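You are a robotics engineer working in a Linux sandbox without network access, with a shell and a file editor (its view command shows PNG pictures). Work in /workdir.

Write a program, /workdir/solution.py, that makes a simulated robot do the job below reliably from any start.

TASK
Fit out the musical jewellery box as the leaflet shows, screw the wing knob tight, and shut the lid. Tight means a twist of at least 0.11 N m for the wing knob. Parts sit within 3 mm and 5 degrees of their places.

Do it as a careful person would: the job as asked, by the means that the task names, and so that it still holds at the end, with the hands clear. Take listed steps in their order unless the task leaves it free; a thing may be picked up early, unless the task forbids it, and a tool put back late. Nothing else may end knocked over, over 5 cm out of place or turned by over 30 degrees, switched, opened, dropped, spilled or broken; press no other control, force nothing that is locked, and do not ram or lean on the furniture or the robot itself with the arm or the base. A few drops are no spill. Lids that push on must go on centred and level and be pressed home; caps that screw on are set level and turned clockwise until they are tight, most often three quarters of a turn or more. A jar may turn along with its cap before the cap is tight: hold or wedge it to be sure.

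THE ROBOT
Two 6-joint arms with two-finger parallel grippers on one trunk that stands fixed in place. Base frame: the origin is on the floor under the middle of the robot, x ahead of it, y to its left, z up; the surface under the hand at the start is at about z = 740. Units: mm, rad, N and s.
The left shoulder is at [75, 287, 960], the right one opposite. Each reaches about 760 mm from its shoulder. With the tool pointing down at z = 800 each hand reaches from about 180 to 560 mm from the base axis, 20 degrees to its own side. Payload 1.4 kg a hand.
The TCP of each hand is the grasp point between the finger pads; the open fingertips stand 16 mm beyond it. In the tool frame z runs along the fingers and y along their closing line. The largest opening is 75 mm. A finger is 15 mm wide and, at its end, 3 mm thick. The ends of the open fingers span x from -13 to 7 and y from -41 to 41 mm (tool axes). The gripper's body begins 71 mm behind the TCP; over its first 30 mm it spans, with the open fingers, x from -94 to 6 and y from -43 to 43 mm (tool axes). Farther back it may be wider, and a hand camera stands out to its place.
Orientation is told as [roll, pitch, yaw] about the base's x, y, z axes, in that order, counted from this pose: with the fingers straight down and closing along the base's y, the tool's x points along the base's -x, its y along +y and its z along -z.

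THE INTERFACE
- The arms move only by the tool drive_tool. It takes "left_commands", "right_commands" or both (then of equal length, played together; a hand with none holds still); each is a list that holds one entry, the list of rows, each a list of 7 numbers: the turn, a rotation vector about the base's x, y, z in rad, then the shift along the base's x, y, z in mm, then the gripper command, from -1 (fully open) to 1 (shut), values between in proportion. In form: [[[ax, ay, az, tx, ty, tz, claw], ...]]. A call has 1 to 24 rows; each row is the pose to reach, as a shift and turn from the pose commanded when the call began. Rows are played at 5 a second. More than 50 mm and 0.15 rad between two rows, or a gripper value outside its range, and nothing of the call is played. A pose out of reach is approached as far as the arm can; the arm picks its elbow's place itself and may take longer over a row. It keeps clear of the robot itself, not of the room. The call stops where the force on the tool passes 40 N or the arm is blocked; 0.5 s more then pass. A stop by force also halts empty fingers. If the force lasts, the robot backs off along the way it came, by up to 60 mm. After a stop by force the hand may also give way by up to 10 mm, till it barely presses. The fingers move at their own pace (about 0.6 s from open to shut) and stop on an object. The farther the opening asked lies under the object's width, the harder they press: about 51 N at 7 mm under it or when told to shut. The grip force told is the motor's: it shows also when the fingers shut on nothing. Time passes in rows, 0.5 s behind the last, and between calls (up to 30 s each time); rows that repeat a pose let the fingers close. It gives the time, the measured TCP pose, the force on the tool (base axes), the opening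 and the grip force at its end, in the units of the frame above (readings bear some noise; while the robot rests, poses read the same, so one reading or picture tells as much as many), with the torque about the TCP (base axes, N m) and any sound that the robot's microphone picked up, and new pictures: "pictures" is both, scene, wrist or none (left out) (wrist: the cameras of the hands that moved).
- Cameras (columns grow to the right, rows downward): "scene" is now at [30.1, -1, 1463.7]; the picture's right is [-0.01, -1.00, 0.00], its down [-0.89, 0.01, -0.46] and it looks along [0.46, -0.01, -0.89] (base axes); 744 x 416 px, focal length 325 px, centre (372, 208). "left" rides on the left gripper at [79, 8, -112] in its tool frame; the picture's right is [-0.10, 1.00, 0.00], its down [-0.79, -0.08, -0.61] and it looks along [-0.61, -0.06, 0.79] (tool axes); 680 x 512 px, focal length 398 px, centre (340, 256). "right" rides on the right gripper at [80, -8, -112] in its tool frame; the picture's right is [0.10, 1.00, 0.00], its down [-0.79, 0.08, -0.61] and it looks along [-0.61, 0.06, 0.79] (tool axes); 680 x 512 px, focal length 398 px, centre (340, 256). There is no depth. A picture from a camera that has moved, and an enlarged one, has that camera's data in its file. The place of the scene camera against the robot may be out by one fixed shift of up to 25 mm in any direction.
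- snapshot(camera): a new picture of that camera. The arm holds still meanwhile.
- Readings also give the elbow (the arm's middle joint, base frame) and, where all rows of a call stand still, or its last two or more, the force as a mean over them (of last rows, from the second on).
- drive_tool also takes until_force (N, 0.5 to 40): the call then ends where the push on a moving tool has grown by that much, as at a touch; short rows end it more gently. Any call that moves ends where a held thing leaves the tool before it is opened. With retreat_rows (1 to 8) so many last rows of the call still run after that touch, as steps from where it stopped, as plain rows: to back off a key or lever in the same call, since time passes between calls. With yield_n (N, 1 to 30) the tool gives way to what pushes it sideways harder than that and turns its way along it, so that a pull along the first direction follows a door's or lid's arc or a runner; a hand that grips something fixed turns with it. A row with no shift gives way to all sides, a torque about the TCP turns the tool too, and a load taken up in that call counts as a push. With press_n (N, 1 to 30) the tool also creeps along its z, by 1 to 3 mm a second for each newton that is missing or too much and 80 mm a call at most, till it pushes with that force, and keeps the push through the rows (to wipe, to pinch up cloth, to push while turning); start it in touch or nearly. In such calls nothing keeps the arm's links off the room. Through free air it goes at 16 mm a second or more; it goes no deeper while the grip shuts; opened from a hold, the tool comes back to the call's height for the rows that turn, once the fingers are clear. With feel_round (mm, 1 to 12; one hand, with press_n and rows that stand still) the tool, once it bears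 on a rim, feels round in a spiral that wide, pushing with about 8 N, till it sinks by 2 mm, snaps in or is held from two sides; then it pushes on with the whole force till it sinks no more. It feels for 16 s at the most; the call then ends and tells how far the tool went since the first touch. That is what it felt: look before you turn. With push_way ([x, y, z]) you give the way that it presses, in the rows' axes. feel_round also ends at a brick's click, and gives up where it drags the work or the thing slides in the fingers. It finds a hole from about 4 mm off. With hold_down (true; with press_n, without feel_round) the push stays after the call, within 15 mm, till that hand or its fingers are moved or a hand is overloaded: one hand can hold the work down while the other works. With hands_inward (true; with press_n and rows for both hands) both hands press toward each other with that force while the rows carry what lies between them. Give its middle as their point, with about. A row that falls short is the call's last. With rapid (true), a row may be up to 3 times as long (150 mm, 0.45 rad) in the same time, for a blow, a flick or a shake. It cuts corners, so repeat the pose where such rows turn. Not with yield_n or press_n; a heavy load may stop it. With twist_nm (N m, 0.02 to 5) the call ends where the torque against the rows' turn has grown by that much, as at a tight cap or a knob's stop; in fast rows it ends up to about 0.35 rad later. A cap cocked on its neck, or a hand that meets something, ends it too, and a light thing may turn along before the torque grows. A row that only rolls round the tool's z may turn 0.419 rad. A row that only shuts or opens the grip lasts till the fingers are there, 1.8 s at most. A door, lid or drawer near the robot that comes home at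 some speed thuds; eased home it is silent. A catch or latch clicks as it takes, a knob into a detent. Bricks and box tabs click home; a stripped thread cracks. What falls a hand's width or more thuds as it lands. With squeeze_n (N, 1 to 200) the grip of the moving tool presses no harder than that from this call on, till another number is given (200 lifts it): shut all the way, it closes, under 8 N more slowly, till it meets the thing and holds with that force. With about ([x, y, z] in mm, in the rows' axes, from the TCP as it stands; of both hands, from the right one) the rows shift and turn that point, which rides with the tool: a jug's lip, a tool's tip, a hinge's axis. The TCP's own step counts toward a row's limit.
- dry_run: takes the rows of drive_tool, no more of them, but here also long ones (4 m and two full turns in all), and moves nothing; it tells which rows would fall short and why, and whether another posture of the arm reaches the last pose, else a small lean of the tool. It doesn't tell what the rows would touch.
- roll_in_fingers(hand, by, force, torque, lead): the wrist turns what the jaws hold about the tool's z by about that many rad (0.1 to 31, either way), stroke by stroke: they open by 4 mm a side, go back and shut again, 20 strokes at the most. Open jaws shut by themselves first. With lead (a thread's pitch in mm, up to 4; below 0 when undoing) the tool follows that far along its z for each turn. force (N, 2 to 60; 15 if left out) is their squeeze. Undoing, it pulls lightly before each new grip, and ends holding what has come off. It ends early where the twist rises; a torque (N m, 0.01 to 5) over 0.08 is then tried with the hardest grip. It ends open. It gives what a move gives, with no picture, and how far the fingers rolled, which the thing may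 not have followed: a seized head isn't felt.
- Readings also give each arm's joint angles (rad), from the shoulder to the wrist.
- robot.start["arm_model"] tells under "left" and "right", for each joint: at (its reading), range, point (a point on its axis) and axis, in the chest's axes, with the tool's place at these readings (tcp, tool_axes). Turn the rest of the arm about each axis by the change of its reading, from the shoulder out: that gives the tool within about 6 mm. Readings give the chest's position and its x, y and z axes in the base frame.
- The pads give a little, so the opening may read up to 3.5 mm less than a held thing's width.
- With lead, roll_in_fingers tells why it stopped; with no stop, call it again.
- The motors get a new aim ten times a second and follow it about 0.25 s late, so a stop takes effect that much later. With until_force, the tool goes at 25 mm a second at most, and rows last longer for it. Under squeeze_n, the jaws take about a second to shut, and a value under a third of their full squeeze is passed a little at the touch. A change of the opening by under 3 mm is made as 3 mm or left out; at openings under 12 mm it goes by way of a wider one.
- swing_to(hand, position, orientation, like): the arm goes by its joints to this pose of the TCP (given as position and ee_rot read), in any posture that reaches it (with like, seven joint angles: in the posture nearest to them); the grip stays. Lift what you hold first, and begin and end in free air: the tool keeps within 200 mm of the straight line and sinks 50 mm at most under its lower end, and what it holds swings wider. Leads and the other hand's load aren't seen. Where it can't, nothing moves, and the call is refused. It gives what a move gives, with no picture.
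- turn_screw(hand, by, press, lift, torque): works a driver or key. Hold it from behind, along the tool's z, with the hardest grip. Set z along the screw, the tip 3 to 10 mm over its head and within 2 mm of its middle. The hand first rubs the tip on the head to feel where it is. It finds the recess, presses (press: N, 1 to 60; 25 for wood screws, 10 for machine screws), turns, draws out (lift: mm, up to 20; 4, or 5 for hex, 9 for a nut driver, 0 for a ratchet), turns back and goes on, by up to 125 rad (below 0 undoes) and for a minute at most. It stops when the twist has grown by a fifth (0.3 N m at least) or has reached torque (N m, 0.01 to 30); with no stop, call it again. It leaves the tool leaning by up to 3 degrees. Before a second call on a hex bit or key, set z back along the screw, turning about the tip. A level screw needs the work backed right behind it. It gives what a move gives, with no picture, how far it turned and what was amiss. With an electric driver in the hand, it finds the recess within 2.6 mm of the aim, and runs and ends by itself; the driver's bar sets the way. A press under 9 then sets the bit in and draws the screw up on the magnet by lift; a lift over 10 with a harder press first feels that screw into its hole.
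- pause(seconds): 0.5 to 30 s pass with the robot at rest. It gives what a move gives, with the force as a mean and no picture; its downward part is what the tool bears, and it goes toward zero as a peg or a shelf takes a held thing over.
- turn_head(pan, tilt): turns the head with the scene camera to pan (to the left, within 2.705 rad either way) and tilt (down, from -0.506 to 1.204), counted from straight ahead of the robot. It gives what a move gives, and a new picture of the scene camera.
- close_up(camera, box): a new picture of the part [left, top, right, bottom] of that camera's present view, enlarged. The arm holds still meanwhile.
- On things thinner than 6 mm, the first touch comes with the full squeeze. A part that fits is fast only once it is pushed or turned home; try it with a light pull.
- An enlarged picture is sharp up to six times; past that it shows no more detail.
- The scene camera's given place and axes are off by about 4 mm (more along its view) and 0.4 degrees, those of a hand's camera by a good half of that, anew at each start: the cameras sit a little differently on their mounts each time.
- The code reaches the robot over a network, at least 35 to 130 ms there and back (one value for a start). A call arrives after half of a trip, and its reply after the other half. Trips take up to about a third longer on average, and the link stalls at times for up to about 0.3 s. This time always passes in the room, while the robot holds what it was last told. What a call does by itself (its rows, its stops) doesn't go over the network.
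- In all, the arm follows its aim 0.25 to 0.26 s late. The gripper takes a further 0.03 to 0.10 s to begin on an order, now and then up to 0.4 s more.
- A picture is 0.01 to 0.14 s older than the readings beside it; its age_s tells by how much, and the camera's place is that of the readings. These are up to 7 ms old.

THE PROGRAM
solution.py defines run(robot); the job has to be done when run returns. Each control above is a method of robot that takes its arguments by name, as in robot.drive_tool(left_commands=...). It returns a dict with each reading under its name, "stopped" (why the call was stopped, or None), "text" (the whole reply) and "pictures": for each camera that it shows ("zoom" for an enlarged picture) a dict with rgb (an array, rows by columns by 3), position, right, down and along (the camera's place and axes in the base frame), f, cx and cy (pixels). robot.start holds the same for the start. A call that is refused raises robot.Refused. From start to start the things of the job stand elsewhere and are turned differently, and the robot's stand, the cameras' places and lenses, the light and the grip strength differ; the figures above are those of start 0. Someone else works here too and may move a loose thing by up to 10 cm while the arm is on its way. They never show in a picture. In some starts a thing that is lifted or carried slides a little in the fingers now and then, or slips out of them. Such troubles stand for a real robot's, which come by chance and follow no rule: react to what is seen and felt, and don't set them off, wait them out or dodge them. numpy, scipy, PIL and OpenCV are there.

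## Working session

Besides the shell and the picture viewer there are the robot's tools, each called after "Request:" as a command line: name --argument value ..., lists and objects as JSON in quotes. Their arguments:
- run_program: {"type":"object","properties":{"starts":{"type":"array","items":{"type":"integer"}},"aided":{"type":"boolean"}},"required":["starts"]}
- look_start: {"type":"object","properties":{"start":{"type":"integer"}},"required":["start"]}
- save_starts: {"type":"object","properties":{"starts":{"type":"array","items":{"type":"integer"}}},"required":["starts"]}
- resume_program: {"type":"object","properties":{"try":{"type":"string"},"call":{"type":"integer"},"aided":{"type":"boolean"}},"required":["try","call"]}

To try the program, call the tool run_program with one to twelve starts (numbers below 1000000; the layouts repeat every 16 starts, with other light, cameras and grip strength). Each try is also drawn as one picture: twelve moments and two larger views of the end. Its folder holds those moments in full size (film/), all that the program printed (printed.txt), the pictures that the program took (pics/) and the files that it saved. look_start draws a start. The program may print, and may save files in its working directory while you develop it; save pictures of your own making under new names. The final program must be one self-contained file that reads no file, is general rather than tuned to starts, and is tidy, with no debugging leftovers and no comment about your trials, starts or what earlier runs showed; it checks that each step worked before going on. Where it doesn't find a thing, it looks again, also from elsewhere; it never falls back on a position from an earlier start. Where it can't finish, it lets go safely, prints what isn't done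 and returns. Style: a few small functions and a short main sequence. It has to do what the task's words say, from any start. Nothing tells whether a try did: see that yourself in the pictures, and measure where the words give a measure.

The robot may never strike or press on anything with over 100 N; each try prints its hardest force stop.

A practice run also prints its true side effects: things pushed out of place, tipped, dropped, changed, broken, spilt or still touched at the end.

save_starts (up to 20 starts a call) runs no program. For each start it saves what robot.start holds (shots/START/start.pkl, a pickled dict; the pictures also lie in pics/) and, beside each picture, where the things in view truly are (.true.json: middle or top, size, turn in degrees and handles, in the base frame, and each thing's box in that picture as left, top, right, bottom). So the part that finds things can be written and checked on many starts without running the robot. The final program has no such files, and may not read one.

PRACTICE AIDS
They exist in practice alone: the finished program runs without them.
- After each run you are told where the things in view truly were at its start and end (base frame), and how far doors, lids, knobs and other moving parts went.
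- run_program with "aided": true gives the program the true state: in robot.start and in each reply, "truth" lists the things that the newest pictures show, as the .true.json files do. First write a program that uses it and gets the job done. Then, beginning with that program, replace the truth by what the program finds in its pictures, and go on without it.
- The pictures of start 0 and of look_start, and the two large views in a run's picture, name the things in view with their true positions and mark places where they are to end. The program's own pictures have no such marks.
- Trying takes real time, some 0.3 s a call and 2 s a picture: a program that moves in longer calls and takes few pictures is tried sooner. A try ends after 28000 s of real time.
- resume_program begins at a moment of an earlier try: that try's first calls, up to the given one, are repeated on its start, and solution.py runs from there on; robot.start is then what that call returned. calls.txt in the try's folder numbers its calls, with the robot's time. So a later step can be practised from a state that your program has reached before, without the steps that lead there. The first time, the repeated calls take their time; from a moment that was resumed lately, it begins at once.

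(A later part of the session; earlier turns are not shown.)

Request:
run_program --starts '[182,183,184,185,186,187,188,189,190,191,192,193]'

```text
start 182: the program ran to its end; ended at 1992 s after 1161 calls; force stops 0; side effects: none; picture: runs/061_start182/film.png
truly, at the start (base frame, mm): jewellery box middle [507.0, -33.0, 757.0], turned -174.0 degrees; long divider middle [353.0, 208.0, 761.0], turned -13.0 degrees; short divider middle [342.0, 164.0, 761.0], turned -13.0 degrees; short divider middle [332.0, 120.0, 761.0], turned -13.0 degrees; music movement middle [305.0, -313.0, 757.0], turned 11.0 degrees; movement cover middle [510.0, 317.0, 756.0], turned 24.0 degrees; ring roll middle [285.0, -143.0, 757.0], turned -17.0 degrees; ring roll middle [386.0, -300.0, 757.0], turned 93.0 degrees; ring roll middle [331.0, -140.0, 757.0], turned -2.0 degrees; watch pillow middle [492.0, -400.0, 757.0], turned 156.0 degrees; watch pillow middle [588.0, -303.0, 757.0], turned 175.0 degrees; earring pad middle [392.0, -381.0, 755.0], turned 10.0 degrees; wing knob middle [427.0, 368.0, 746.0], turned -83.0 degrees; divider rack middle [342.0, 164.0, 748.0], turned -103.0 degrees; jewellery box glass lid middle [520.0, -167.0, 753.0], turned to 180.0 degrees (shut 0.0, open 180.0); parts rest middle [533.0, 327.0, 747.0], turned 24.0 degrees
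truly, at the end (base frame, mm): jewellery box middle [493.0, -76.0, 757.0], turned -162.0 degrees; long divider middle [493.0, -77.0, 759.0], turned 18.0 degrees; short divider middle [526.0, -67.0, 759.0], turned -72.0 degrees; short divider middle [459.0, -88.0, 759.0], turned 108.0 degrees; music movement middle [502.0, -105.0, 763.0], turned -163.0 degrees; movement cover middle [503.0, -104.0, 771.0], turned -162.0 degrees; ring roll middle [571.0, -20.0, 763.0], turned -162.0 degrees; ring roll middle [550.0, -28.0, 763.0], turned -162.0 degrees; ring roll middle [530.0, -34.0, 762.0], turned 17.0 degrees; watch pillow middle [435.0, -124.0, 763.0], turned 17.0 degrees; watch pillow middle [568.0, -84.0, 763.0], turned -163.0 degrees; earring pad middle [418.0, -69.0, 761.0], turned 17.0 degrees; wing knob middle [504.0, -113.0, 787.0], turned 16.0 degrees; card drawer middle [388.0, 504.0, 755.0], turned -87.0 degrees; card drawer middle [388.0, 615.0, 755.0], turned -94.0 degrees; brooch pad middle [520.0, 505.0, 751.0], turned -87.0 degrees
truly, parts that move: jewellery box glass lid turns from 0 (shut) to 180 (open) degrees: 180 at the start, 88.6 to 180 on the way, 88.6 at the end
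the lid is not shut
no hands can shut the lid
no hands can shut the lid
no hands can shut the lid
no hands can shut the lid
no hands can shut the lid
no hands can shut the lid
no hands can shut the lid
not done: shut the lid, put the box back

start 183: the program ran to its end; ended at 1654 s after 1101 calls; force stops 0; side effects: none; picture: runs/061_start183/film.png
truly, at the start (base frame, mm): jewellery box middle [430.0, -10.0, 757.0], turned -86.0 degrees; long divider middle [468.0, 270.0, 761.0], turned 0.0 degrees; short divider middle [468.0, 225.0, 761.0], turned 0.0 degrees; short divider middle [468.0, 180.0, 761.0], turned 0.0 degrees; music movement middle [595.0, -284.0, 757.0], turned -109.0 degrees; movement cover middle [383.0, 375.0, 756.0], turned -7.0 degrees; ring roll middle [296.0, -321.0, 757.0], turned -96.0 degrees; ring roll middle [391.0, -344.0, 757.0], turned 70.0 degrees; ring roll middle [339.0, -407.0, 757.0], turned 95.0 degrees; watch pillow middle [446.0, -223.0, 757.0], turned 60.0 degrees; watch pillow middle [557.0, -182.0, 757.0], turned 126.0 degrees; earring pad middle [543.0, -386.0, 755.0], turned 3.0 degrees; divider rack middle [468.0, 225.0, 748.0], turned -90.0 degrees; jewellery box glass lid middle [564.0, -1.0, 753.0], turned to 180.0 degrees (shut 0.0, open 180.0); parts rest middle [408.0, 372.0, 747.0], turned -7.0 degrees
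truly, at the end (base frame, mm): jewellery box middle [422.0, -8.0, 757.0], turned -84.0 degrees; long divider middle [421.0, -8.0, 759.0], turned -84.0 degrees; short divider middle [419.0, 27.0, 759.0], turned 6.0 degrees; short divider middle [425.0, -43.0, 759.0], turned 6.0 degrees; movement cover middle [451.0, -7.0, 771.0], turned -84.0 degrees; ring roll middle [383.0, 80.0, 762.0], turned -84.0 degrees; ring roll middle [388.0, 38.0, 762.0], turned 96.0 degrees; ring roll middle [386.0, 59.0, 762.0], turned -84.0 degrees; watch pillow middle [443.0, 64.0, 763.0], turned 95.0 degrees; watch pillow middle [459.0, -74.0, 763.0], turned 96.0 degrees; earring pad middle [398.0, -81.0, 761.0], turned -84.0 degrees; wing knob middle [459.0, -4.0, 787.0], turned -81.0 degrees; card drawer middle [388.0, 554.0, 755.0], turned -87.0 degrees; card drawer middle [388.0, 665.0, 755.0], turned -94.0 degrees; parts rest middle [408.0, 372.0, 747.0], turned -7.0 degrees; brooch pad middle [520.0, 555.0, 751.0], turned -87.0 degrees
truly, parts that move: jewellery box glass lid turns from 0 (shut) to 180 (open) degrees: 180 at the start, -0 to 180 on the way, -0 at the end
the fingers missed the wing knob
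done

start 184: the program ran to its end; ended at 2422 s after 1406 calls; force stops 0; side effects: none; picture: runs/061_start184/film.png
truly, at the start (base frame, mm): jewellery box middle [273.0, -66.0, 757.0], turned -70.0 degrees; long divider middle [348.0, 232.0, 761.0], turned -7.0 degrees; short divider middle [343.0, 187.0, 761.0], turned -7.0 degrees; short divider middle [337.0, 142.0, 761.0], turned -7.0 degrees; music movement middle [205.0, -253.0, 757.0], turned 28.0 degrees; movement cover middle [289.0, 324.0, 756.0], turned 6.0 degrees; ring roll middle [498.0, 77.0, 757.0], turned -176.0 degrees; ring roll middle [431.0, -335.0, 757.0], turned -79.0 degrees; ring roll middle [345.0, -269.0, 757.0], turned -59.0 degrees; watch pillow middle [450.0, -223.0, 757.0], turned -45.0 degrees; watch pillow middle [516.0, -389.0, 757.0], turned 9.0 degrees; earring pad middle [198.0, -435.0, 755.0], turned -61.0 degrees; wing knob middle [197.0, 132.0, 746.0], turned 12.0 degrees; divider rack middle [343.0, 187.0, 748.0], turned -97.0 degrees; jewellery box glass lid middle [399.0, -21.0, 753.0], turned to 180.0 degrees (shut 0.0, open 180.0); parts rest middle [314.0, 326.0, 747.0], turned 6.0 degrees
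truly, at the end (base frame, mm): jewellery box middle [275.0, -69.0, 757.0], turned -72.0 degrees; long divider middle [275.0, -69.0, 759.0], turned -72.0 degrees; short divider middle [264.0, -35.0, 759.0], turned 18.0 degrees; short divider middle [286.0, -102.0, 759.0], turned -162.0 degrees; music movement middle [303.0, -59.0, 763.0], turned -73.0 degrees; movement cover middle [304.0, -60.0, 771.0], turned -72.0 degrees; ring roll middle [225.0, -12.0, 762.0], turned -73.0 degrees; ring roll middle [231.0, -32.0, 762.0], turned 108.0 degrees; ring roll middle [218.0, 9.0, 762.0], turned 108.0 degrees; watch pillow middle [280.0, 6.0, 763.0], turned 107.0 degrees; watch pillow middle [325.0, -125.0, 763.0], turned -72.0 degrees; earring pad middle [268.0, -144.0, 761.0], turned -72.0 degrees; wing knob middle [310.0, -57.0, 787.0], turned -169.0 degrees; card drawer middle [288.0, 504.0, 755.0], turned -87.0 degrees; card drawer middle [288.0, 615.0, 755.0], turned -94.0 degrees; parts rest middle [314.0, 326.0, 747.0], turned 6.0 degrees
truly, parts that move: jewellery box glass lid turns from 0 (shut) to 180 (open) degrees: 180 at the start, -0 to 180 on the way, -0 at the end
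the cover has slipped out
the ring roll does not go in
done

start 185: the program ran to its end; ended at 1683 s after 1058 calls; force stops 0; side effects: none; picture: runs/061_start185/film.png
truly, at the start (base frame, mm): jewellery box middle [402.0, -138.0, 757.0], turned -87.0 degrees; long divider middle [436.0, 115.0, 761.0], turned -8.0 degrees; short divider middle [429.0, 70.0, 761.0], turned -8.0 degrees; short divider middle [423.0, 26.0, 761.0], turned -8.0 degrees; music movement middle [486.0, -312.0, 757.0], turned -30.0 degrees; movement cover middle [368.0, 257.0, 756.0], turned -21.0 degrees; ring roll middle [201.0, -333.0, 757.0], turned -124.0 degrees; ring roll middle [252.0, -196.0, 757.0], turned -133.0 degrees; ring roll middle [598.0, -456.0, 757.0], turned 160.0 degrees; watch pillow middle [420.0, -424.0, 757.0], turned -152.0 degrees; watch pillow middle [285.0, -492.0, 757.0], turned 51.0 degrees; earring pad middle [486.0, -519.0, 755.0], turned 17.0 degrees; wing knob middle [505.0, 180.0, 746.0], turned -67.0 degrees; card drawer middle [338.0, 404.0, 755.0], turned -87.0 degrees; card drawer middle [338.0, 515.0, 755.0], turned -94.0 degrees; brooch pad middle [470.0, 405.0, 751.0], turned -87.0 degrees
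truly, at the end (base frame, mm): jewellery box middle [395.0, -141.0, 757.0], turned -86.0 degrees; long divider middle [394.0, -142.0, 759.0], turned -86.0 degrees; short divider middle [392.0, -106.0, 759.0], turned 5.0 degrees; short divider middle [397.0, -177.0, 759.0], turned 4.0 degrees; movement cover middle [424.0, -137.0, 771.0], turned -85.0 degrees; ring roll middle [361.0, -96.0, 762.0], turned 95.0 degrees; ring roll middle [358.0, -53.0, 762.0], turned -86.0 degrees; ring roll middle [359.0, -75.0, 762.0], turned -86.0 degrees; watch pillow middle [419.0, -69.0, 763.0], turned -86.0 degrees; watch pillow middle [430.0, -210.0, 763.0], turned 94.0 degrees; earring pad middle [369.0, -213.0, 761.0], turned 94.0 degrees; wing knob middle [432.0, -138.0, 787.0], turned 83.0 degrees; card drawer middle [338.0, 515.0, 755.0], turned -94.0 degrees; card drawer middle [338.0, 404.0, 755.0], turned -87.0 degrees; ring pad middle [470.0, 515.0, 751.0], turned -93.0 degrees; brooch pad middle [470.0, 405.0, 751.0], turned -87.0 degrees
truly, parts that move: jewellery box glass lid turns from 0 (shut) to 180 (open) degrees: 180 at the start, -0 to 180 on the way, -0 at the end
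done

start 186: the program ran to its end; ended at 1865 s after 1114 calls; force stops 0; side effects: none; picture: runs/061_start186/film.png
truly, at the start (base frame, mm): jewellery box middle [316.0, -39.0, 757.0], turned -101.0 degrees; long divider middle [285.0, 227.0, 761.0], turned -1.0 degrees; short divider middle [284.0, 182.0, 761.0], turned -1.0 degrees; short divider middle [284.0, 137.0, 761.0], turned -1.0 degrees; music movement middle [226.0, -424.0, 757.0], turned 99.0 degrees; movement cover middle [409.0, 320.0, 756.0], turned 7.0 degrees; ring roll middle [609.0, -361.0, 757.0], turned 96.0 degrees; ring roll middle [320.0, -242.0, 757.0], turned -105.0 degrees; ring roll middle [298.0, -312.0, 757.0], turned 92.0 degrees; watch pillow middle [455.0, -255.0, 757.0], turned -102.0 degrees; watch pillow middle [474.0, -364.0, 757.0], turned -90.0 degrees; earring pad middle [320.0, -434.0, 755.0], turned -94.0 degrees; wing knob middle [229.0, 392.0, 746.0], turned 61.0 degrees; divider rack middle [284.0, 182.0, 748.0], turned -91.0 degrees; jewellery box glass lid middle [448.0, -65.0, 753.0], turned to 180.0 degrees (shut 0.0, open 180.0); parts rest middle [434.0, 323.0, 747.0], turned 7.0 degrees
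truly, at the end (base frame, mm): jewellery box middle [309.0, -37.0, 757.0], turned -106.0 degrees; long divider middle [309.0, -37.0, 759.0], turned -107.0 degrees; short divider middle [319.0, -3.0, 759.0], turned -16.0 degrees; short divider middle [300.0, -71.0, 759.0], turned -16.0 degrees; movement cover middle [338.0, -44.0, 771.0], turned -105.0 degrees; ring roll middle [300.0, 39.0, 762.0], turned 74.0 degrees; ring roll middle [307.0, 59.0, 762.0], turned -106.0 degrees; ring roll middle [295.0, 18.0, 762.0], turned -106.0 degrees; watch pillow middle [357.0, 21.0, 763.0], turned -107.0 degrees; watch pillow middle [318.0, -113.0, 763.0], turned -107.0 degrees; earring pad middle [260.0, -96.0, 761.0], turned 74.0 degrees; wing knob middle [345.0, -47.0, 787.0], turned 81.0 degrees; card drawer middle [288.0, 504.0, 755.0], turned -87.0 degrees; card drawer middle [288.0, 615.0, 755.0], turned -94.0 degrees; brooch pad middle [420.0, 505.0, 751.0], turned -87.0 degrees; ring pad middle [420.0, 615.0, 751.0], turned -93.0 degrees
truly, parts that move: jewellery box glass lid turns from 0 (shut) to 180 (open) degrees: 180 at the start, -0 to 180 on the way, -0 at the end
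the fingers missed the wing knob
the ring roll is not where it was
done

start 187: the program ran to its end; ended at 2667 s after 1718 calls; force stops 0; side effects: none; picture: runs/061_start187/film.png
truly, at the start (base frame, mm): jewellery box middle [503.0, -44.0, 757.0], turned -96.0 degrees; long divider middle [566.0, 255.0, 761.0], turned -9.0 degrees; short divider middle [558.0, 211.0, 761.0], turned -9.0 degrees; short divider middle [551.0, 166.0, 761.0], turned -9.0 degrees; music movement middle [321.0, -312.0, 757.0], turned -119.0 degrees; movement cover middle [528.0, 367.0, 756.0], turned -25.0 degrees; ring roll middle [376.0, -22.0, 757.0], turned 168.0 degrees; ring roll middle [626.0, -320.0, 757.0], turned -52.0 degrees; watch pillow middle [466.0, -262.0, 757.0], turned 168.0 degrees; watch pillow middle [320.0, -189.0, 757.0], turned -109.0 degrees; earring pad middle [488.0, -351.0, 755.0], turned 26.0 degrees; wing knob middle [335.0, 162.0, 746.0], turned -39.0 degrees; card drawer middle [438.0, 554.0, 755.0], turned -87.0 degrees; card drawer middle [438.0, 665.0, 755.0], turned -94.0 degrees; parts rest middle [551.0, 357.0, 747.0], turned -25.0 degrees; brooch pad middle [570.0, 555.0, 751.0], turned -87.0 degrees
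truly, at the end (base frame, mm): jewellery box middle [486.0, -51.0, 757.0], turned -100.0 degrees; long divider middle [486.0, -52.0, 759.0], turned -100.0 degrees; short divider middle [493.0, -17.0, 759.0], turned -10.0 degrees; short divider middle [481.0, -87.0, 759.0], turned -10.0 degrees; movement cover middle [516.0, -57.0, 771.0], turned -99.0 degrees; ring roll middle [472.0, 44.0, 762.0], turned -100.0 degrees; ring roll middle [466.0, 1.0, 762.0], turned -100.0 degrees; ring roll middle [469.0, 23.0, 762.0], turned -100.0 degrees; watch pillow middle [527.0, 12.0, 763.0], turned 80.0 degrees; watch pillow middle [504.0, -127.0, 763.0], turned -100.0 degrees; earring pad middle [445.0, -116.0, 761.0], turned 80.0 degrees; wing knob middle [523.0, -57.0, 787.0], turned -20.0 degrees; card drawer middle [438.0, 554.0, 755.0], turned -87.0 degrees; card drawer middle [438.0, 665.0, 755.0], turned -94.0 degrees
truly, parts that move: jewellery box glass lid turns from 0 (shut) to 180 (open) degrees: 180 at the start, -0 to 180 on the way, -0 at the end
the ring roll does not go in
the ring roll does not go in
the ring roll does not go in
the ring roll is not where it was
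done

start 188: the program ran to its end; ended at 1580 s after 986 calls; force stops 0; side effects: none; picture: runs/061_start188/film.png
truly, at the start (base frame, mm): jewellery box middle [467.0, -139.0, 757.0], turned -92.0 degrees; long divider middle [463.0, 117.0, 761.0], turned 14.0 degrees; short divider middle [474.0, 73.0, 761.0], turned 14.0 degrees; short divider middle [485.0, 29.0, 761.0], turned 14.0 degrees; music movement middle [321.0, -269.0, 757.0], turned -96.0 degrees; movement cover middle [389.0, 207.0, 756.0], turned 16.0 degrees; ring roll middle [498.0, -335.0, 757.0], turned -169.0 degrees; ring roll middle [450.0, -343.0, 757.0], turned 164.0 degrees; ring roll middle [486.0, -561.0, 757.0], turned -78.0 degrees; watch pillow middle [593.0, -336.0, 757.0], turned -16.0 degrees; watch pillow middle [308.0, -406.0, 757.0], turned -128.0 degrees; earring pad middle [513.0, -429.0, 755.0], turned -147.0 degrees; wing knob middle [564.0, 293.0, 746.0], turned 170.0 degrees; card drawer middle [388.0, 404.0, 755.0], turned -87.0 degrees; card drawer middle [388.0, 515.0, 755.0], turned -94.0 degrees; brooch pad middle [520.0, 405.0, 751.0], turned -87.0 degrees
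truly, at the end (base frame, mm): jewellery box middle [460.0, -139.0, 757.0], turned -90.0 degrees; long divider middle [459.0, -138.0, 759.0], turned 90.0 degrees; short divider middle [459.0, -104.0, 759.0], turned 0.0 degrees; short divider middle [460.0, -174.0, 759.0], turned 0.0 degrees; movement cover middle [490.0, -137.0, 771.0], turned -90.0 degrees; ring roll middle [429.0, -49.0, 762.0], turned -90.0 degrees; ring roll middle [430.0, -91.0, 762.0], turned -90.0 degrees; ring roll middle [429.0, -70.0, 762.0], turned 90.0 degrees; watch pillow middle [486.0, -70.0, 763.0], turned 90.0 degrees; watch pillow middle [486.0, -209.0, 763.0], turned -90.0 degrees; earring pad middle [429.0, -209.0, 761.0], turned -90.0 degrees; wing knob middle [497.0, -138.0, 787.0], turned 73.0 degrees; card drawer middle [388.0, 515.0, 755.0], turned -94.0 degrees; card drawer middle [388.0, 404.0, 755.0], turned -87.0 degrees; ring pad middle [520.0, 515.0, 751.0], turned -93.0 degrees; drawer chest case middle [493.0, 685.0, 785.0], turned -90.0 degrees
truly, parts that move: jewellery box glass lid turns from 0 (shut) to 180 (open) degrees: 180 at the start, -0 to 180 on the way, -0 at the end
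the fingers missed the short divider
done

start 189: the program ran to its end; ended at 2670 s after 1463 calls; force stops 0; side effects: none; picture: runs/061_start189/film.png
truly, at the start (base frame, mm): jewellery box middle [300.0, -145.0, 757.0], turned -90.0 degrees; long divider middle [292.0, 110.0, 761.0], turned 10.0 degrees; short divider middle [300.0, 66.0, 761.0], turned 10.0 degrees; short divider middle [308.0, 22.0, 761.0], turned 10.0 degrees; music movement middle [216.0, -541.0, 757.0], turned 65.0 degrees; movement cover middle [316.0, 247.0, 756.0], turned 5.0 degrees; ring roll middle [452.0, -344.0, 757.0], turned -64.0 degrees; ring roll middle [336.0, -351.0, 757.0], turned -5.0 degrees; ring roll middle [347.0, -455.0, 757.0], turned 105.0 degrees; watch pillow middle [201.0, -346.0, 757.0], turned 70.0 degrees; watch pillow middle [441.0, -466.0, 757.0], turned -73.0 degrees; earring pad middle [566.0, -395.0, 755.0], turned 4.0 degrees; wing knob middle [470.0, 222.0, 746.0], turned -11.0 degrees; divider rack middle [300.0, 66.0, 748.0], turned -80.0 degrees; jewellery box glass lid middle [435.0, -144.0, 753.0], turned to 180.0 degrees (shut 0.0, open 180.0); parts rest middle [341.0, 249.0, 747.0], turned 5.0 degrees
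truly, at the end (base frame, mm): jewellery box middle [294.0, -146.0, 757.0], turned -88.0 degrees; long divider middle [294.0, -145.0, 759.0], turned 92.0 degrees; short divider middle [293.0, -111.0, 759.0], turned 3.0 degrees; short divider middle [295.0, -180.0, 759.0], turned 2.0 degrees; movement cover middle [324.0, -144.0, 771.0], turned -88.0 degrees; ring roll middle [263.0, -99.0, 762.0], turned 92.0 degrees; ring roll middle [261.0, -56.0, 762.0], turned 93.0 degrees; ring roll middle [262.0, -77.0, 762.0], turned -88.0 degrees; watch pillow middle [164.0, -298.0, 757.0], turned 73.0 degrees; watch pillow middle [323.0, -76.0, 763.0], turned -88.0 degrees; earring pad middle [267.0, -216.0, 761.0], turned 92.0 degrees; wing knob middle [331.0, -145.0, 787.0], turned 90.0 degrees; card drawer middle [288.0, 515.0, 755.0], turned -94.0 degrees; card drawer middle [288.0, 404.0, 755.0], turned -87.0 degrees; ring pad middle [420.0, 515.0, 751.0], turned -93.0 degrees; drawer chest case middle [393.0, 685.0, 785.0], turned -90.0 degrees
truly, parts that move: jewellery box glass lid turns from 0 (shut) to 180 (open) degrees: 180 at the start, 180 to 180 on the way, 180 at the end
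the fingers do not get down to the earring pad
the earring pad is not where it was
the pillow is not where it was
no hand can take the pillow
no hand can take the pillow
the pillow is not where it was
no hand can take the pillow
no hand can take the pillow
no hand can take the pillow
no hand can take the pillow
no hand can take the pillow
not done: fit the pillow, shut the lid, put the box back

start 190: the program ran to its end; ended at 1959 s after 1294 calls; force stops 0; side effects: none; picture: runs/061_start190/film.png
truly, at the start (base frame, mm): jewellery box middle [459.0, -91.0, 757.0], turned -80.0 degrees; long divider middle [428.0, 180.0, 761.0], turned 7.0 degrees; short divider middle [434.0, 135.0, 761.0], turned 7.0 degrees; short divider middle [439.0, 91.0, 761.0], turned 7.0 degrees; music movement middle [312.0, -295.0, 757.0], turned 110.0 degrees; movement cover middle [441.0, 261.0, 756.0], turned 8.0 degrees; ring roll middle [316.0, -33.0, 757.0], turned 114.0 degrees; ring roll middle [613.0, -287.0, 757.0], turned -134.0 degrees; ring roll middle [495.0, -375.0, 757.0], turned -121.0 degrees; watch pillow middle [395.0, -451.0, 757.0], turned -98.0 degrees; watch pillow middle [416.0, -359.0, 757.0], turned -14.0 degrees; earring pad middle [680.0, -381.0, 755.0], turned 6.0 degrees; wing knob middle [292.0, 269.0, 746.0], turned -67.0 degrees; divider rack middle [434.0, 135.0, 748.0], turned -83.0 degrees; jewellery box glass lid middle [592.0, -68.0, 753.0], turned to 180.0 degrees (shut 0.0, open 180.0); parts rest middle [466.0, 265.0, 747.0], turned 8.0 degrees
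truly, at the end (base frame, mm): jewellery box middle [459.0, -97.0, 757.0], turned -83.0 degrees; long divider middle [459.0, -97.0, 759.0], turned -84.0 degrees; short divider middle [455.0, -62.0, 759.0], turned 7.0 degrees; short divider middle [463.0, -132.0, 759.0], turned 6.0 degrees; music movement middle [488.0, -93.0, 763.0], turned -85.0 degrees; movement cover middle [489.0, -94.0, 771.0], turned -84.0 degrees; ring roll middle [419.0, -10.0, 762.0], turned 96.0 degrees; ring roll middle [425.0, -53.0, 762.0], turned -83.0 degrees; ring roll middle [421.0, -32.0, 762.0], turned -83.0 degrees; watch pillow middle [496.0, -163.0, 763.0], turned -84.0 degrees; watch pillow middle [481.0, -24.0, 763.0], turned -84.0 degrees; earring pad middle [438.0, -171.0, 761.0], turned 96.0 degrees; wing knob middle [496.0, -92.0, 787.0], turned 78.0 degrees; card drawer middle [388.0, 565.0, 755.0], turned -94.0 degrees; card drawer middle [388.0, 454.0, 755.0], turned -87.0 degrees; ring pad middle [520.0, 565.0, 751.0], turned -93.0 degrees
truly, parts that move: jewellery box glass lid turns from 0 (shut) to 180 (open) degrees: 180 at the start, -0 to 180 on the way, -0 at the end
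the wing knob does not go in
done

start 191: the program ran to its end; ended at 1920 s after 1123 calls; force stops 0; side effects: none; picture: runs/061_start191/film.png
truly, at the start (base frame, mm): jewellery box middle [514.0, -84.0, 757.0], turned -91.0 degrees; long divider middle [472.0, 171.0, 761.0], turned 13.0 degrees; short divider middle [482.0, 127.0, 761.0], turned 13.0 degrees; short divider middle [491.0, 83.0, 761.0], turned 13.0 degrees; music movement middle [542.0, -379.0, 757.0], turned 46.0 degrees; movement cover middle [498.0, 258.0, 756.0], turned -2.0 degrees; ring roll middle [626.0, -324.0, 757.0], turned -92.0 degrees; ring roll middle [409.0, -130.0, 757.0], turned 176.0 degrees; ring roll middle [599.0, -267.0, 757.0], turned 114.0 degrees; watch pillow middle [305.0, -240.0, 757.0], turned -136.0 degrees; watch pillow middle [708.0, -369.0, 757.0], turned 14.0 degrees; earring pad middle [498.0, -466.0, 755.0], turned -176.0 degrees; wing knob middle [459.0, 352.0, 746.0], turned -170.0 degrees; divider rack middle [482.0, 127.0, 748.0], turned -77.0 degrees; parts rest middle [523.0, 258.0, 747.0], turned -2.0 degrees; card drawer middle [438.0, 454.0, 755.0], turned -87.0 degrees
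truly, at the end (base frame, mm): jewellery box middle [492.0, -89.0, 757.0], turned -96.0 degrees; long divider middle [492.0, -89.0, 759.0], turned 84.0 degrees; short divider middle [496.0, -54.0, 759.0], turned -6.0 degrees; short divider middle [488.0, -124.0, 759.0], turned -6.0 degrees; movement cover middle [522.0, -93.0, 771.0], turned -96.0 degrees; ring roll middle [470.0, -17.0, 762.0], turned 84.0 degrees; ring roll middle [472.0, 5.0, 762.0], turned -96.0 degrees; ring roll middle [468.0, -37.0, 762.0], turned -96.0 degrees; watch pillow middle [526.0, -22.0, 763.0], turned 84.0 degrees; watch pillow middle [513.0, -161.0, 763.0], turned 83.0 degrees; earring pad middle [454.0, -154.0, 761.0], turned -96.0 degrees; wing knob middle [530.0, -93.0, 787.0], turned -7.0 degrees; card drawer middle [438.0, 565.0, 755.0], turned -94.0 degrees; card drawer middle [438.0, 454.0, 755.0], turned -87.0 degrees; ring pad middle [570.0, 565.0, 751.0], turned -93.0 degrees; brooch pad middle [570.0, 455.0, 751.0], turned -87.0 degrees
truly, parts that move: jewellery box glass lid turns from 0 (shut) to 180 (open) degrees: 180 at the start, -0 to 180 on the way, -0 at the end
the fingers missed the short divider
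done

start 192: the program ran to its end; ended at 2197 s after 1471 calls; force stops 0; side effects: none; picture: runs/061_start192/film.png
truly, at the start (base frame, mm): jewellery box middle [440.0, -55.0, 757.0], turned -90.0 degrees; long divider middle [332.0, 202.0, 761.0], turned 15.0 degrees; short divider middle [344.0, 158.0, 761.0], turned 15.0 degrees; short divider middle [355.0, 115.0, 761.0], turned 15.0 degrees; music movement middle [434.0, -292.0, 757.0], turned 152.0 degrees; movement cover middle [355.0, 349.0, 756.0], turned -22.0 degrees; ring roll middle [604.0, -331.0, 757.0], turned -26.0 degrees; ring roll middle [295.0, -402.0, 757.0], turned -42.0 degrees; ring roll middle [615.0, -398.0, 757.0], turned -105.0 degrees; watch pillow middle [287.0, -101.0, 757.0], turned -46.0 degrees; watch pillow middle [425.0, -212.0, 757.0], turned 14.0 degrees; earring pad middle [579.0, -244.0, 755.0], turned -44.0 degrees; wing knob middle [509.0, 225.0, 746.0], turned 23.0 degrees; divider rack middle [344.0, 158.0, 748.0], turned -75.0 degrees; parts rest middle [378.0, 339.0, 747.0], turned -22.0 degrees; jewellery box glass lid middle [575.0, -55.0, 753.0], turned to 180.0 degrees (shut 0.0, open 180.0)
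truly, at the end (base frame, mm): jewellery box middle [433.0, -55.0, 757.0], turned -95.0 degrees; long divider middle [432.0, -55.0, 759.0], turned -95.0 degrees; short divider middle [436.0, -19.0, 759.0], turned -5.0 degrees; short divider middle [430.0, -89.0, 759.0], turned -5.0 degrees; movement cover middle [462.0, -56.0, 771.0], turned -96.0 degrees; ring roll middle [411.0, 39.0, 762.0], turned 85.0 degrees; ring roll middle [407.0, -3.0, 762.0], turned 85.0 degrees; ring roll middle [408.0, 18.0, 762.0], turned 85.0 degrees; watch pillow middle [465.0, 13.0, 763.0], turned 85.0 degrees; watch pillow middle [454.0, -126.0, 763.0], turned 85.0 degrees; earring pad middle [397.0, -121.0, 761.0], turned -95.0 degrees; wing knob middle [470.0, -58.0, 787.0], turned -47.0 degrees; card drawer middle [388.0, 504.0, 755.0], turned -87.0 degrees; card drawer middle [388.0, 615.0, 755.0], turned -94.0 degrees; parts rest middle [378.0, 339.0, 747.0], turned -22.0 degrees; brooch pad middle [520.0, 505.0, 751.0], turned -87.0 degrees
truly, parts that move: jewellery box glass lid turns from 0 (shut) to 180 (open) degrees: 180 at the start, -0 to 180 on the way, -0 at the end
the fingers do not get down to the ring roll
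the ring roll does not go in
the ring roll does not go in
done

start 193: the program ran to its end; ended at 1789 s after 1166 calls; force stops 0; side effects: none; picture: runs/061_start193/film.png
truly, at the start (base frame, mm): jewellery box middle [396.0, -146.0, 757.0], turned -88.0 degrees; long divider middle [308.0, 95.0, 761.0], turned 4.0 degrees; short divider middle [311.0, 50.0, 761.0], turned 4.0 degrees; short divider middle [314.0, 5.0, 761.0], turned 4.0 degrees; music movement middle [377.0, -442.0, 757.0], turned 125.0 degrees; movement cover middle [295.0, 251.0, 756.0], turned 24.0 degrees; ring roll middle [254.0, -191.0, 757.0], turned -143.0 degrees; ring roll middle [243.0, -56.0, 757.0], turned 59.0 degrees; ring roll middle [198.0, -496.0, 757.0], turned -44.0 degrees; watch pillow middle [405.0, -341.0, 757.0], turned 46.0 degrees; watch pillow middle [251.0, -401.0, 757.0], turned 40.0 degrees; earring pad middle [512.0, -415.0, 755.0], turned -5.0 degrees; wing knob middle [515.0, 143.0, 746.0], turned -45.0 degrees; divider rack middle [311.0, 50.0, 748.0], turned -86.0 degrees; parts rest middle [318.0, 261.0, 747.0], turned 24.0 degrees; jewellery box glass lid middle [530.0, -141.0, 753.0], turned to 180.0 degrees (shut 0.0, open 180.0)
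truly, at the end (base frame, mm): jewellery box middle [384.0, -160.0, 757.0], turned -99.0 degrees; long divider middle [383.0, -160.0, 759.0], turned -99.0 degrees; short divider middle [389.0, -125.0, 759.0], turned -10.0 degrees; short divider middle [378.0, -194.0, 759.0], turned -10.0 degrees; movement cover middle [413.0, -164.0, 771.0], turned -98.0 degrees; ring roll middle [369.0, -65.0, 762.0], turned -99.0 degrees; ring roll middle [362.0, -107.0, 762.0], turned 81.0 degrees; ring roll middle [366.0, -86.0, 762.0], turned 81.0 degrees; watch pillow middle [425.0, -96.0, 763.0], turned 80.0 degrees; watch pillow middle [401.0, -235.0, 763.0], turned 81.0 degrees; earring pad middle [342.0, -223.0, 761.0], turned -100.0 degrees; wing knob middle [420.0, -166.0, 787.0], turned 14.0 degrees; card drawer middle [338.0, 454.0, 755.0], turned -87.0 degrees; card drawer middle [338.0, 565.0, 755.0], turned -94.0 degrees; parts rest middle [318.0, 261.0, 747.0], turned 24.0 degrees; brooch pad middle [470.0, 455.0, 751.0], turned -87.0 degrees
truly, parts that move: jewellery box glass lid turns from 0 (shut) to 180 (open) degrees: 180 at the start, -0 to 180 on the way, -0 at the end
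the long divider does not go in
done
```

```bash
cd /workdir; cat dev/mon.py; for s in 182 189; do echo; echo $s; tail -150 runs/061_start$s/calls.txt | awk '{printf "%s:%s ", $1, substr($4,1,2)}'; done
```

```text
import sys,cv2,numpy as np,glob
run=sys.argv[1]; ims=[]
for n in sys.argv[2:]:
    f=glob.glob(f'/workdir/runs/{run}/pics/{n}_*.png')[0]; im=cv2.imread(f); im=cv2.resize(im,(560,int(560*im.shape[0]/im.shape[1])))
    o=np.zeros((422,560,3),np.uint8); o[:im.shape[0]]=im[:422]; cv2.putText(o,f.split('/')[-1],(5,20),0,0.6,(0,255,255),2); ims.append(o)
while len(ims)%3: ims.append(0*ims[0])
cv2.imwrite('/tmp/m.png',np.vstack([np.hstack(ims[i:i+3]) for i in range(0,len(ims),3)]))

182
1012:dr 1013:dr 1014:dr 1015:dr 1016:dr 1017:dr 1018:dr 1019:dr 1020:dr 1021:dr 1022:dr 1023:sn 1024:dr 1025:dr 1026:dr 1027:dr 1028:dr 1029:dr 1030:dr 1031:dr 1032:dr 1033:dr 1034:dr 1035:dr 1036:dr 1037:sn 1038:dr 1039:dr 1040:dr 1041:sn 1042:dr 1043:sn 1044:dr 1045:dr 1046:dr 1047:dr 1048:dr 1049:dr 1050:dr 1051:dr 1052:sn 1053:dr 1054:dr 1055:dr 1056:sn 1057:dr 1058:dr 1059:sn 1060:dr 1061:dr 1062:dr 1063:dr 1064:dr 1065:dr 1066:dr 1067:dr 1068:dr 1069:sn 1070:dr 1071:dr 1072:dr 1073:dr 1074:sn 1075:dr 1076:dr 1077:tu 1078:cl 1079:dr 1080:dr 1081:dr 1082:dr 1083:sn 1084:dr 1085:sn 1086:dr 1087:dr 1088:dr 1089:dr 1090:dr 1091:dr 1092:dr 1093:dr 1094:tu 1095:cl 1096:dr 1097:dr 1098:dr 1099:dr 1100:sn 1101:dr 1102:dr 1103:dr 1104:dr 1105:dr 1106:dr 1107:dr 1108:dr 1109:dr 1110:dr 1111:dr 1112:dr 1113:dr 1114:dr 1115:dr 1116:dr 1117:dr 1118:dr 1119:dr 1120:dr 1121:dr 1122:dr 1123:dr 1124:dr 1125:dr 1126:dr 1127:dr 1128:dr 1129:sn 1130:dr 1131:dr 1132:dr 1133:dr 1134:dr 1135:dr 1136:dr 1137:dr 1138:dr 1139:dr 1140:dr 1141:dr 1142:dr 1143:dr 1144:dr 1145:dr 1146:tu 1147:cl 1148:tu 1149:cl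 1150:tu 1151:cl 1152:tu 1153:cl 1154:tu 1155:cl 1156:tu 1157:cl 1158:tu 1159:cl 1160:tu 1161:cl 
189
1314:dr 1315:sn 1316:dr 1317:sn 1318:dr 1319:dr 1320:dr 1321:dr 1322:sn 1323:dr 1324:sn 1325:dr 1326:sn 1327:dr 1328:dr 1329:dr 1330:tu 1331:cl 1332:cl 1333:cl 1334:cl 1335:cl 1336:cl 1337:cl 1338:cl 1339:cl 1340:dr 1341:dr 1342:dr 1343:sn 1344:dr 1345:dr 1346:dr 1347:dr 1348:dr 1349:sn 1350:dr 1351:dr 1352:tu 1353:cl 1354:cl 1355:cl 1356:cl 1357:cl 1358:cl 1359:cl 1360:cl 1361:cl 1362:dr 1363:dr 1364:dr 1365:sn 1366:dr 1367:dr 1368:dr 1369:dr 1370:dr 1371:sn 1372:dr 1373:dr 1374:dr 1375:sn 1376:dr 1377:sn 1378:dr 1379:dr 1380:sn 1381:dr 1382:sn 1383:dr 1384:sn 1385:dr 1386:dr 1387:dr 1388:dr 1389:sn 1390:dr 1391:sn 1392:dr 1393:sn 1394:dr 1395:dr 1396:dr 1397:tu 1398:cl 1399:cl 1400:cl 1401:cl 1402:cl 1403:cl 1404:cl 1405:cl 1406:cl 1407:dr 1408:dr 1409:dr 1410:sn 1411:dr 1412:dr 1413:dr 1414:dr 1415:dr 1416:sn 1417:dr 1418:dr 1419:tu 1420:cl 1421:cl 1422:cl 1423:cl 1424:cl 1425:cl 1426:cl 1427:cl 1428:cl 1429:dr 1430:dr 1431:dr 1432:sn 1433:dr 1434:dr 1435:dr 1436:dr 1437:dr 1438:sn 1439:dr 1440:dr 1441:dr 1442:sn 1443:dr 1444:sn 1445:dr 1446:dr 1447:sn 1448:dr 1449:sn 1450:dr 1451:sn 1452:dr 1453:dr 1454:dr 1455:dr 1456:sn 1457:dr 1458:sn 1459:dr 1460:sn 1461:dr 1462:dr 1463:dr 
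```

View /workdir/runs/061_start182/film.png

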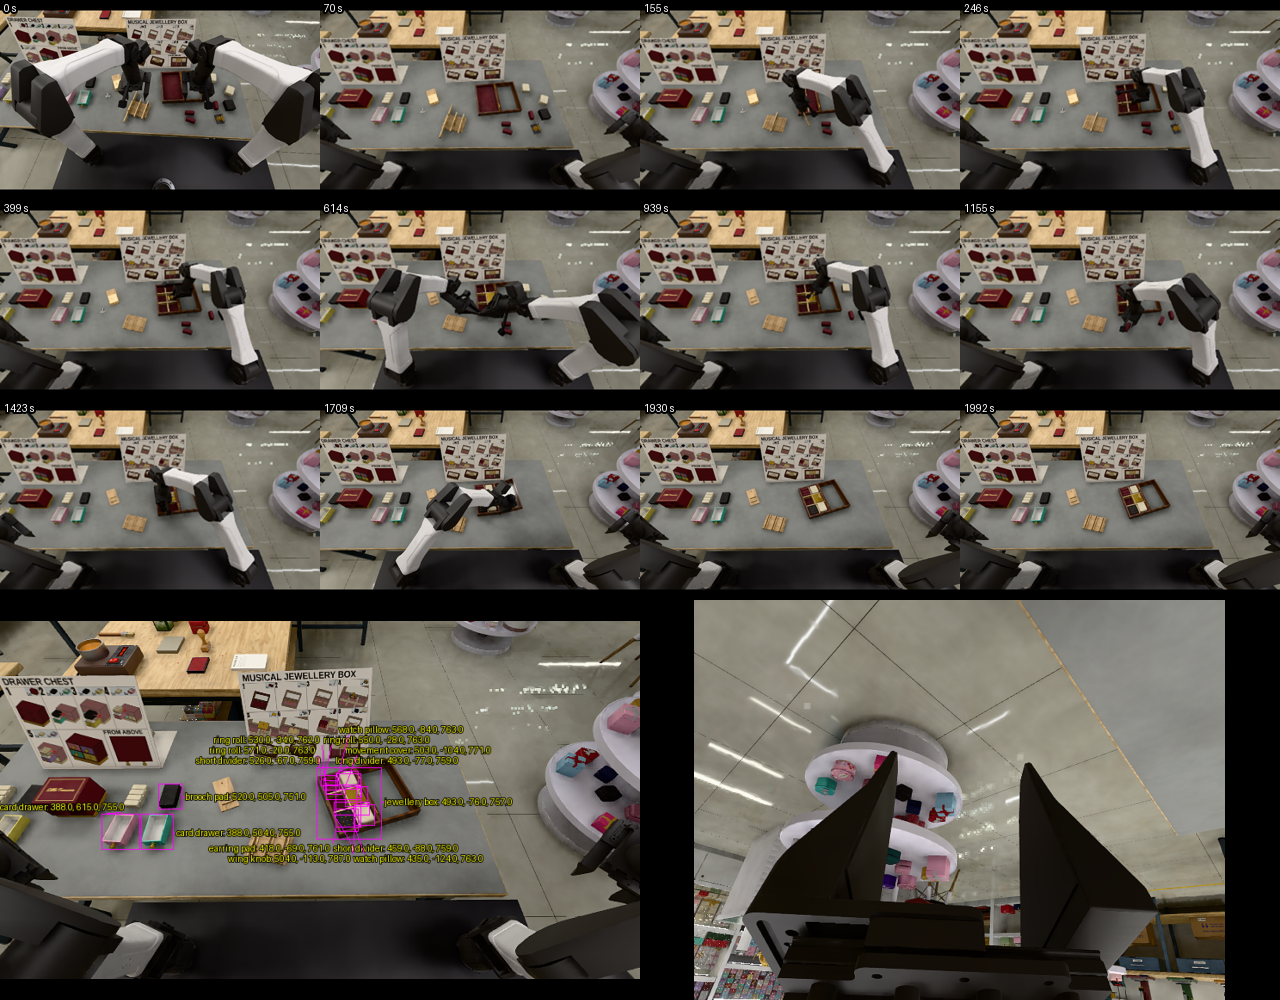

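```bash
cd /workdir; python3 dev/mon.py 061_start182 1078 1083 1085 1095 1100 1129 1147 1149 1161; sed -n '1094,1146p' runs/061_start182/calls.txt | awk '{printf "%s:%s ", $1, $2}'; ls runs/061_start182/film
```

```text
1094:1708.8 1095:1708.8 1096:1714.2 1097:1719.6 1098:1720.6 1099:1721.9 1100:1722.0 1101:1724.5 1102:1726.9 1103:1727.8 1104:1728.6 1105:1729.6 1106:1732.5 1107:1737.9 1108:1739.5 1109:1740.2 1110:1743.4 1111:1744.2 1112:1744.9 1113:1745.7 1114:1746.5 1115:1747.2 1116:1748.0 1117:1748.8 1118:1750.9 1119:1751.7 1120:1754.1 1121:1755.3 1122:1757.3 1123:1758.1 1124:1760.2 1125:1761.9 1126:1763.7 1127:1764.9 1128:1767.0 1129:1767.1 1130:1770.7 1131:1772.4 1132:1773.6 1133:1775.4 1134:1776.7 1135:1778.2 1136:1779.2 1137:1780.2 1138:1781.1 1139:1782.1 1140:1784.3 1141:1786.4 1142:1788.6 1143:1790.6 1144:1796.2 1145:1798.6 1146:1799.6 00_0s.png
01_70s.png
02_155s.png
03_246s.png
04_399s.png
05_614s.png
06_939s.png
07_1155s.png
08_1423s.png
09_1709s.png
10_1930s.png
11_1992s.pngTraceback (most recent call last):
  File "/workdir/dev/mon.py", line 4, in <module>
    f=glob.glob(f'/workdir/runs/{run}/pics/{n}_*.png')[0]; im=cv2.imread(f); im=cv2.resize(im,(560,int(560*im.shape[0]/im.shape[1])))
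      ~~~~~~~~~~~~~~~~~~~~~~~~~~~~~~~~~~~~~~~~~~~~~~~~^^^
IndexError: list index out of range
```

View /tmp/m.png

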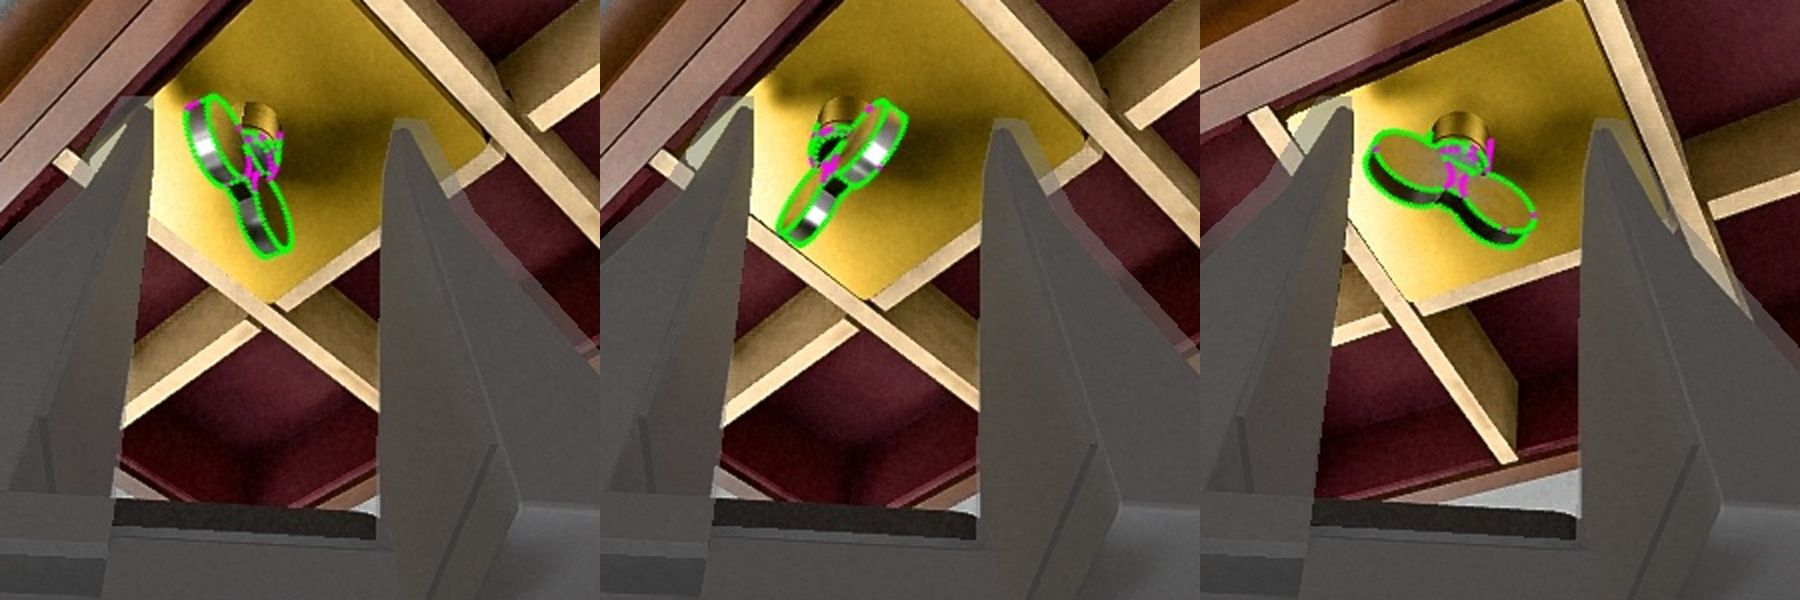

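```bash
cd /workdir; ls runs/061_start182/pics | grep png | sort -n | tail -24 | tr '\n' ' '; ls runs/061_start182/pics | grep -c png; echo; ls runs/061_start189/pics | grep png | sort -n | tail -12 | tr '\n' ' '; ls runs/061_start189/pics | grep -c png; df -h /workdir | tail -1
```

```text
1138_scene.png 1139_zoom.png 1144_left.png 1146_left.png 1155_scene.png 1156_zoom.png 1161_right.png 1190_right.png 1207_scene.png 1208_zoom.png 1209_scene.png 1210_zoom.png 1211_scene.png 1212_zoom.png 1213_scene.png 1214_zoom.png 1215_scene.png 1216_zoom.png 1217_scene.png 1218_zoom.png 1219_scene.png 1220_zoom.png 1221_scene.png 1222_zoom.png 186

1489_zoom.png 1490_zoom.png 1494_left.png 1500_right.png 1504_left.png 1506_left.png 1509_left.png 1511_left.png 1513_left.png 1518_right.png 1520_right.png 1522_right.png 410
/dev/vda        252G   24G   59G  29% /
```

```bash
cd /workdir; python3 dev/mon.py 061_start182 1139 1144 1146 1156 1161 1190 1208 1210 1222
```

```text
(no output)
```

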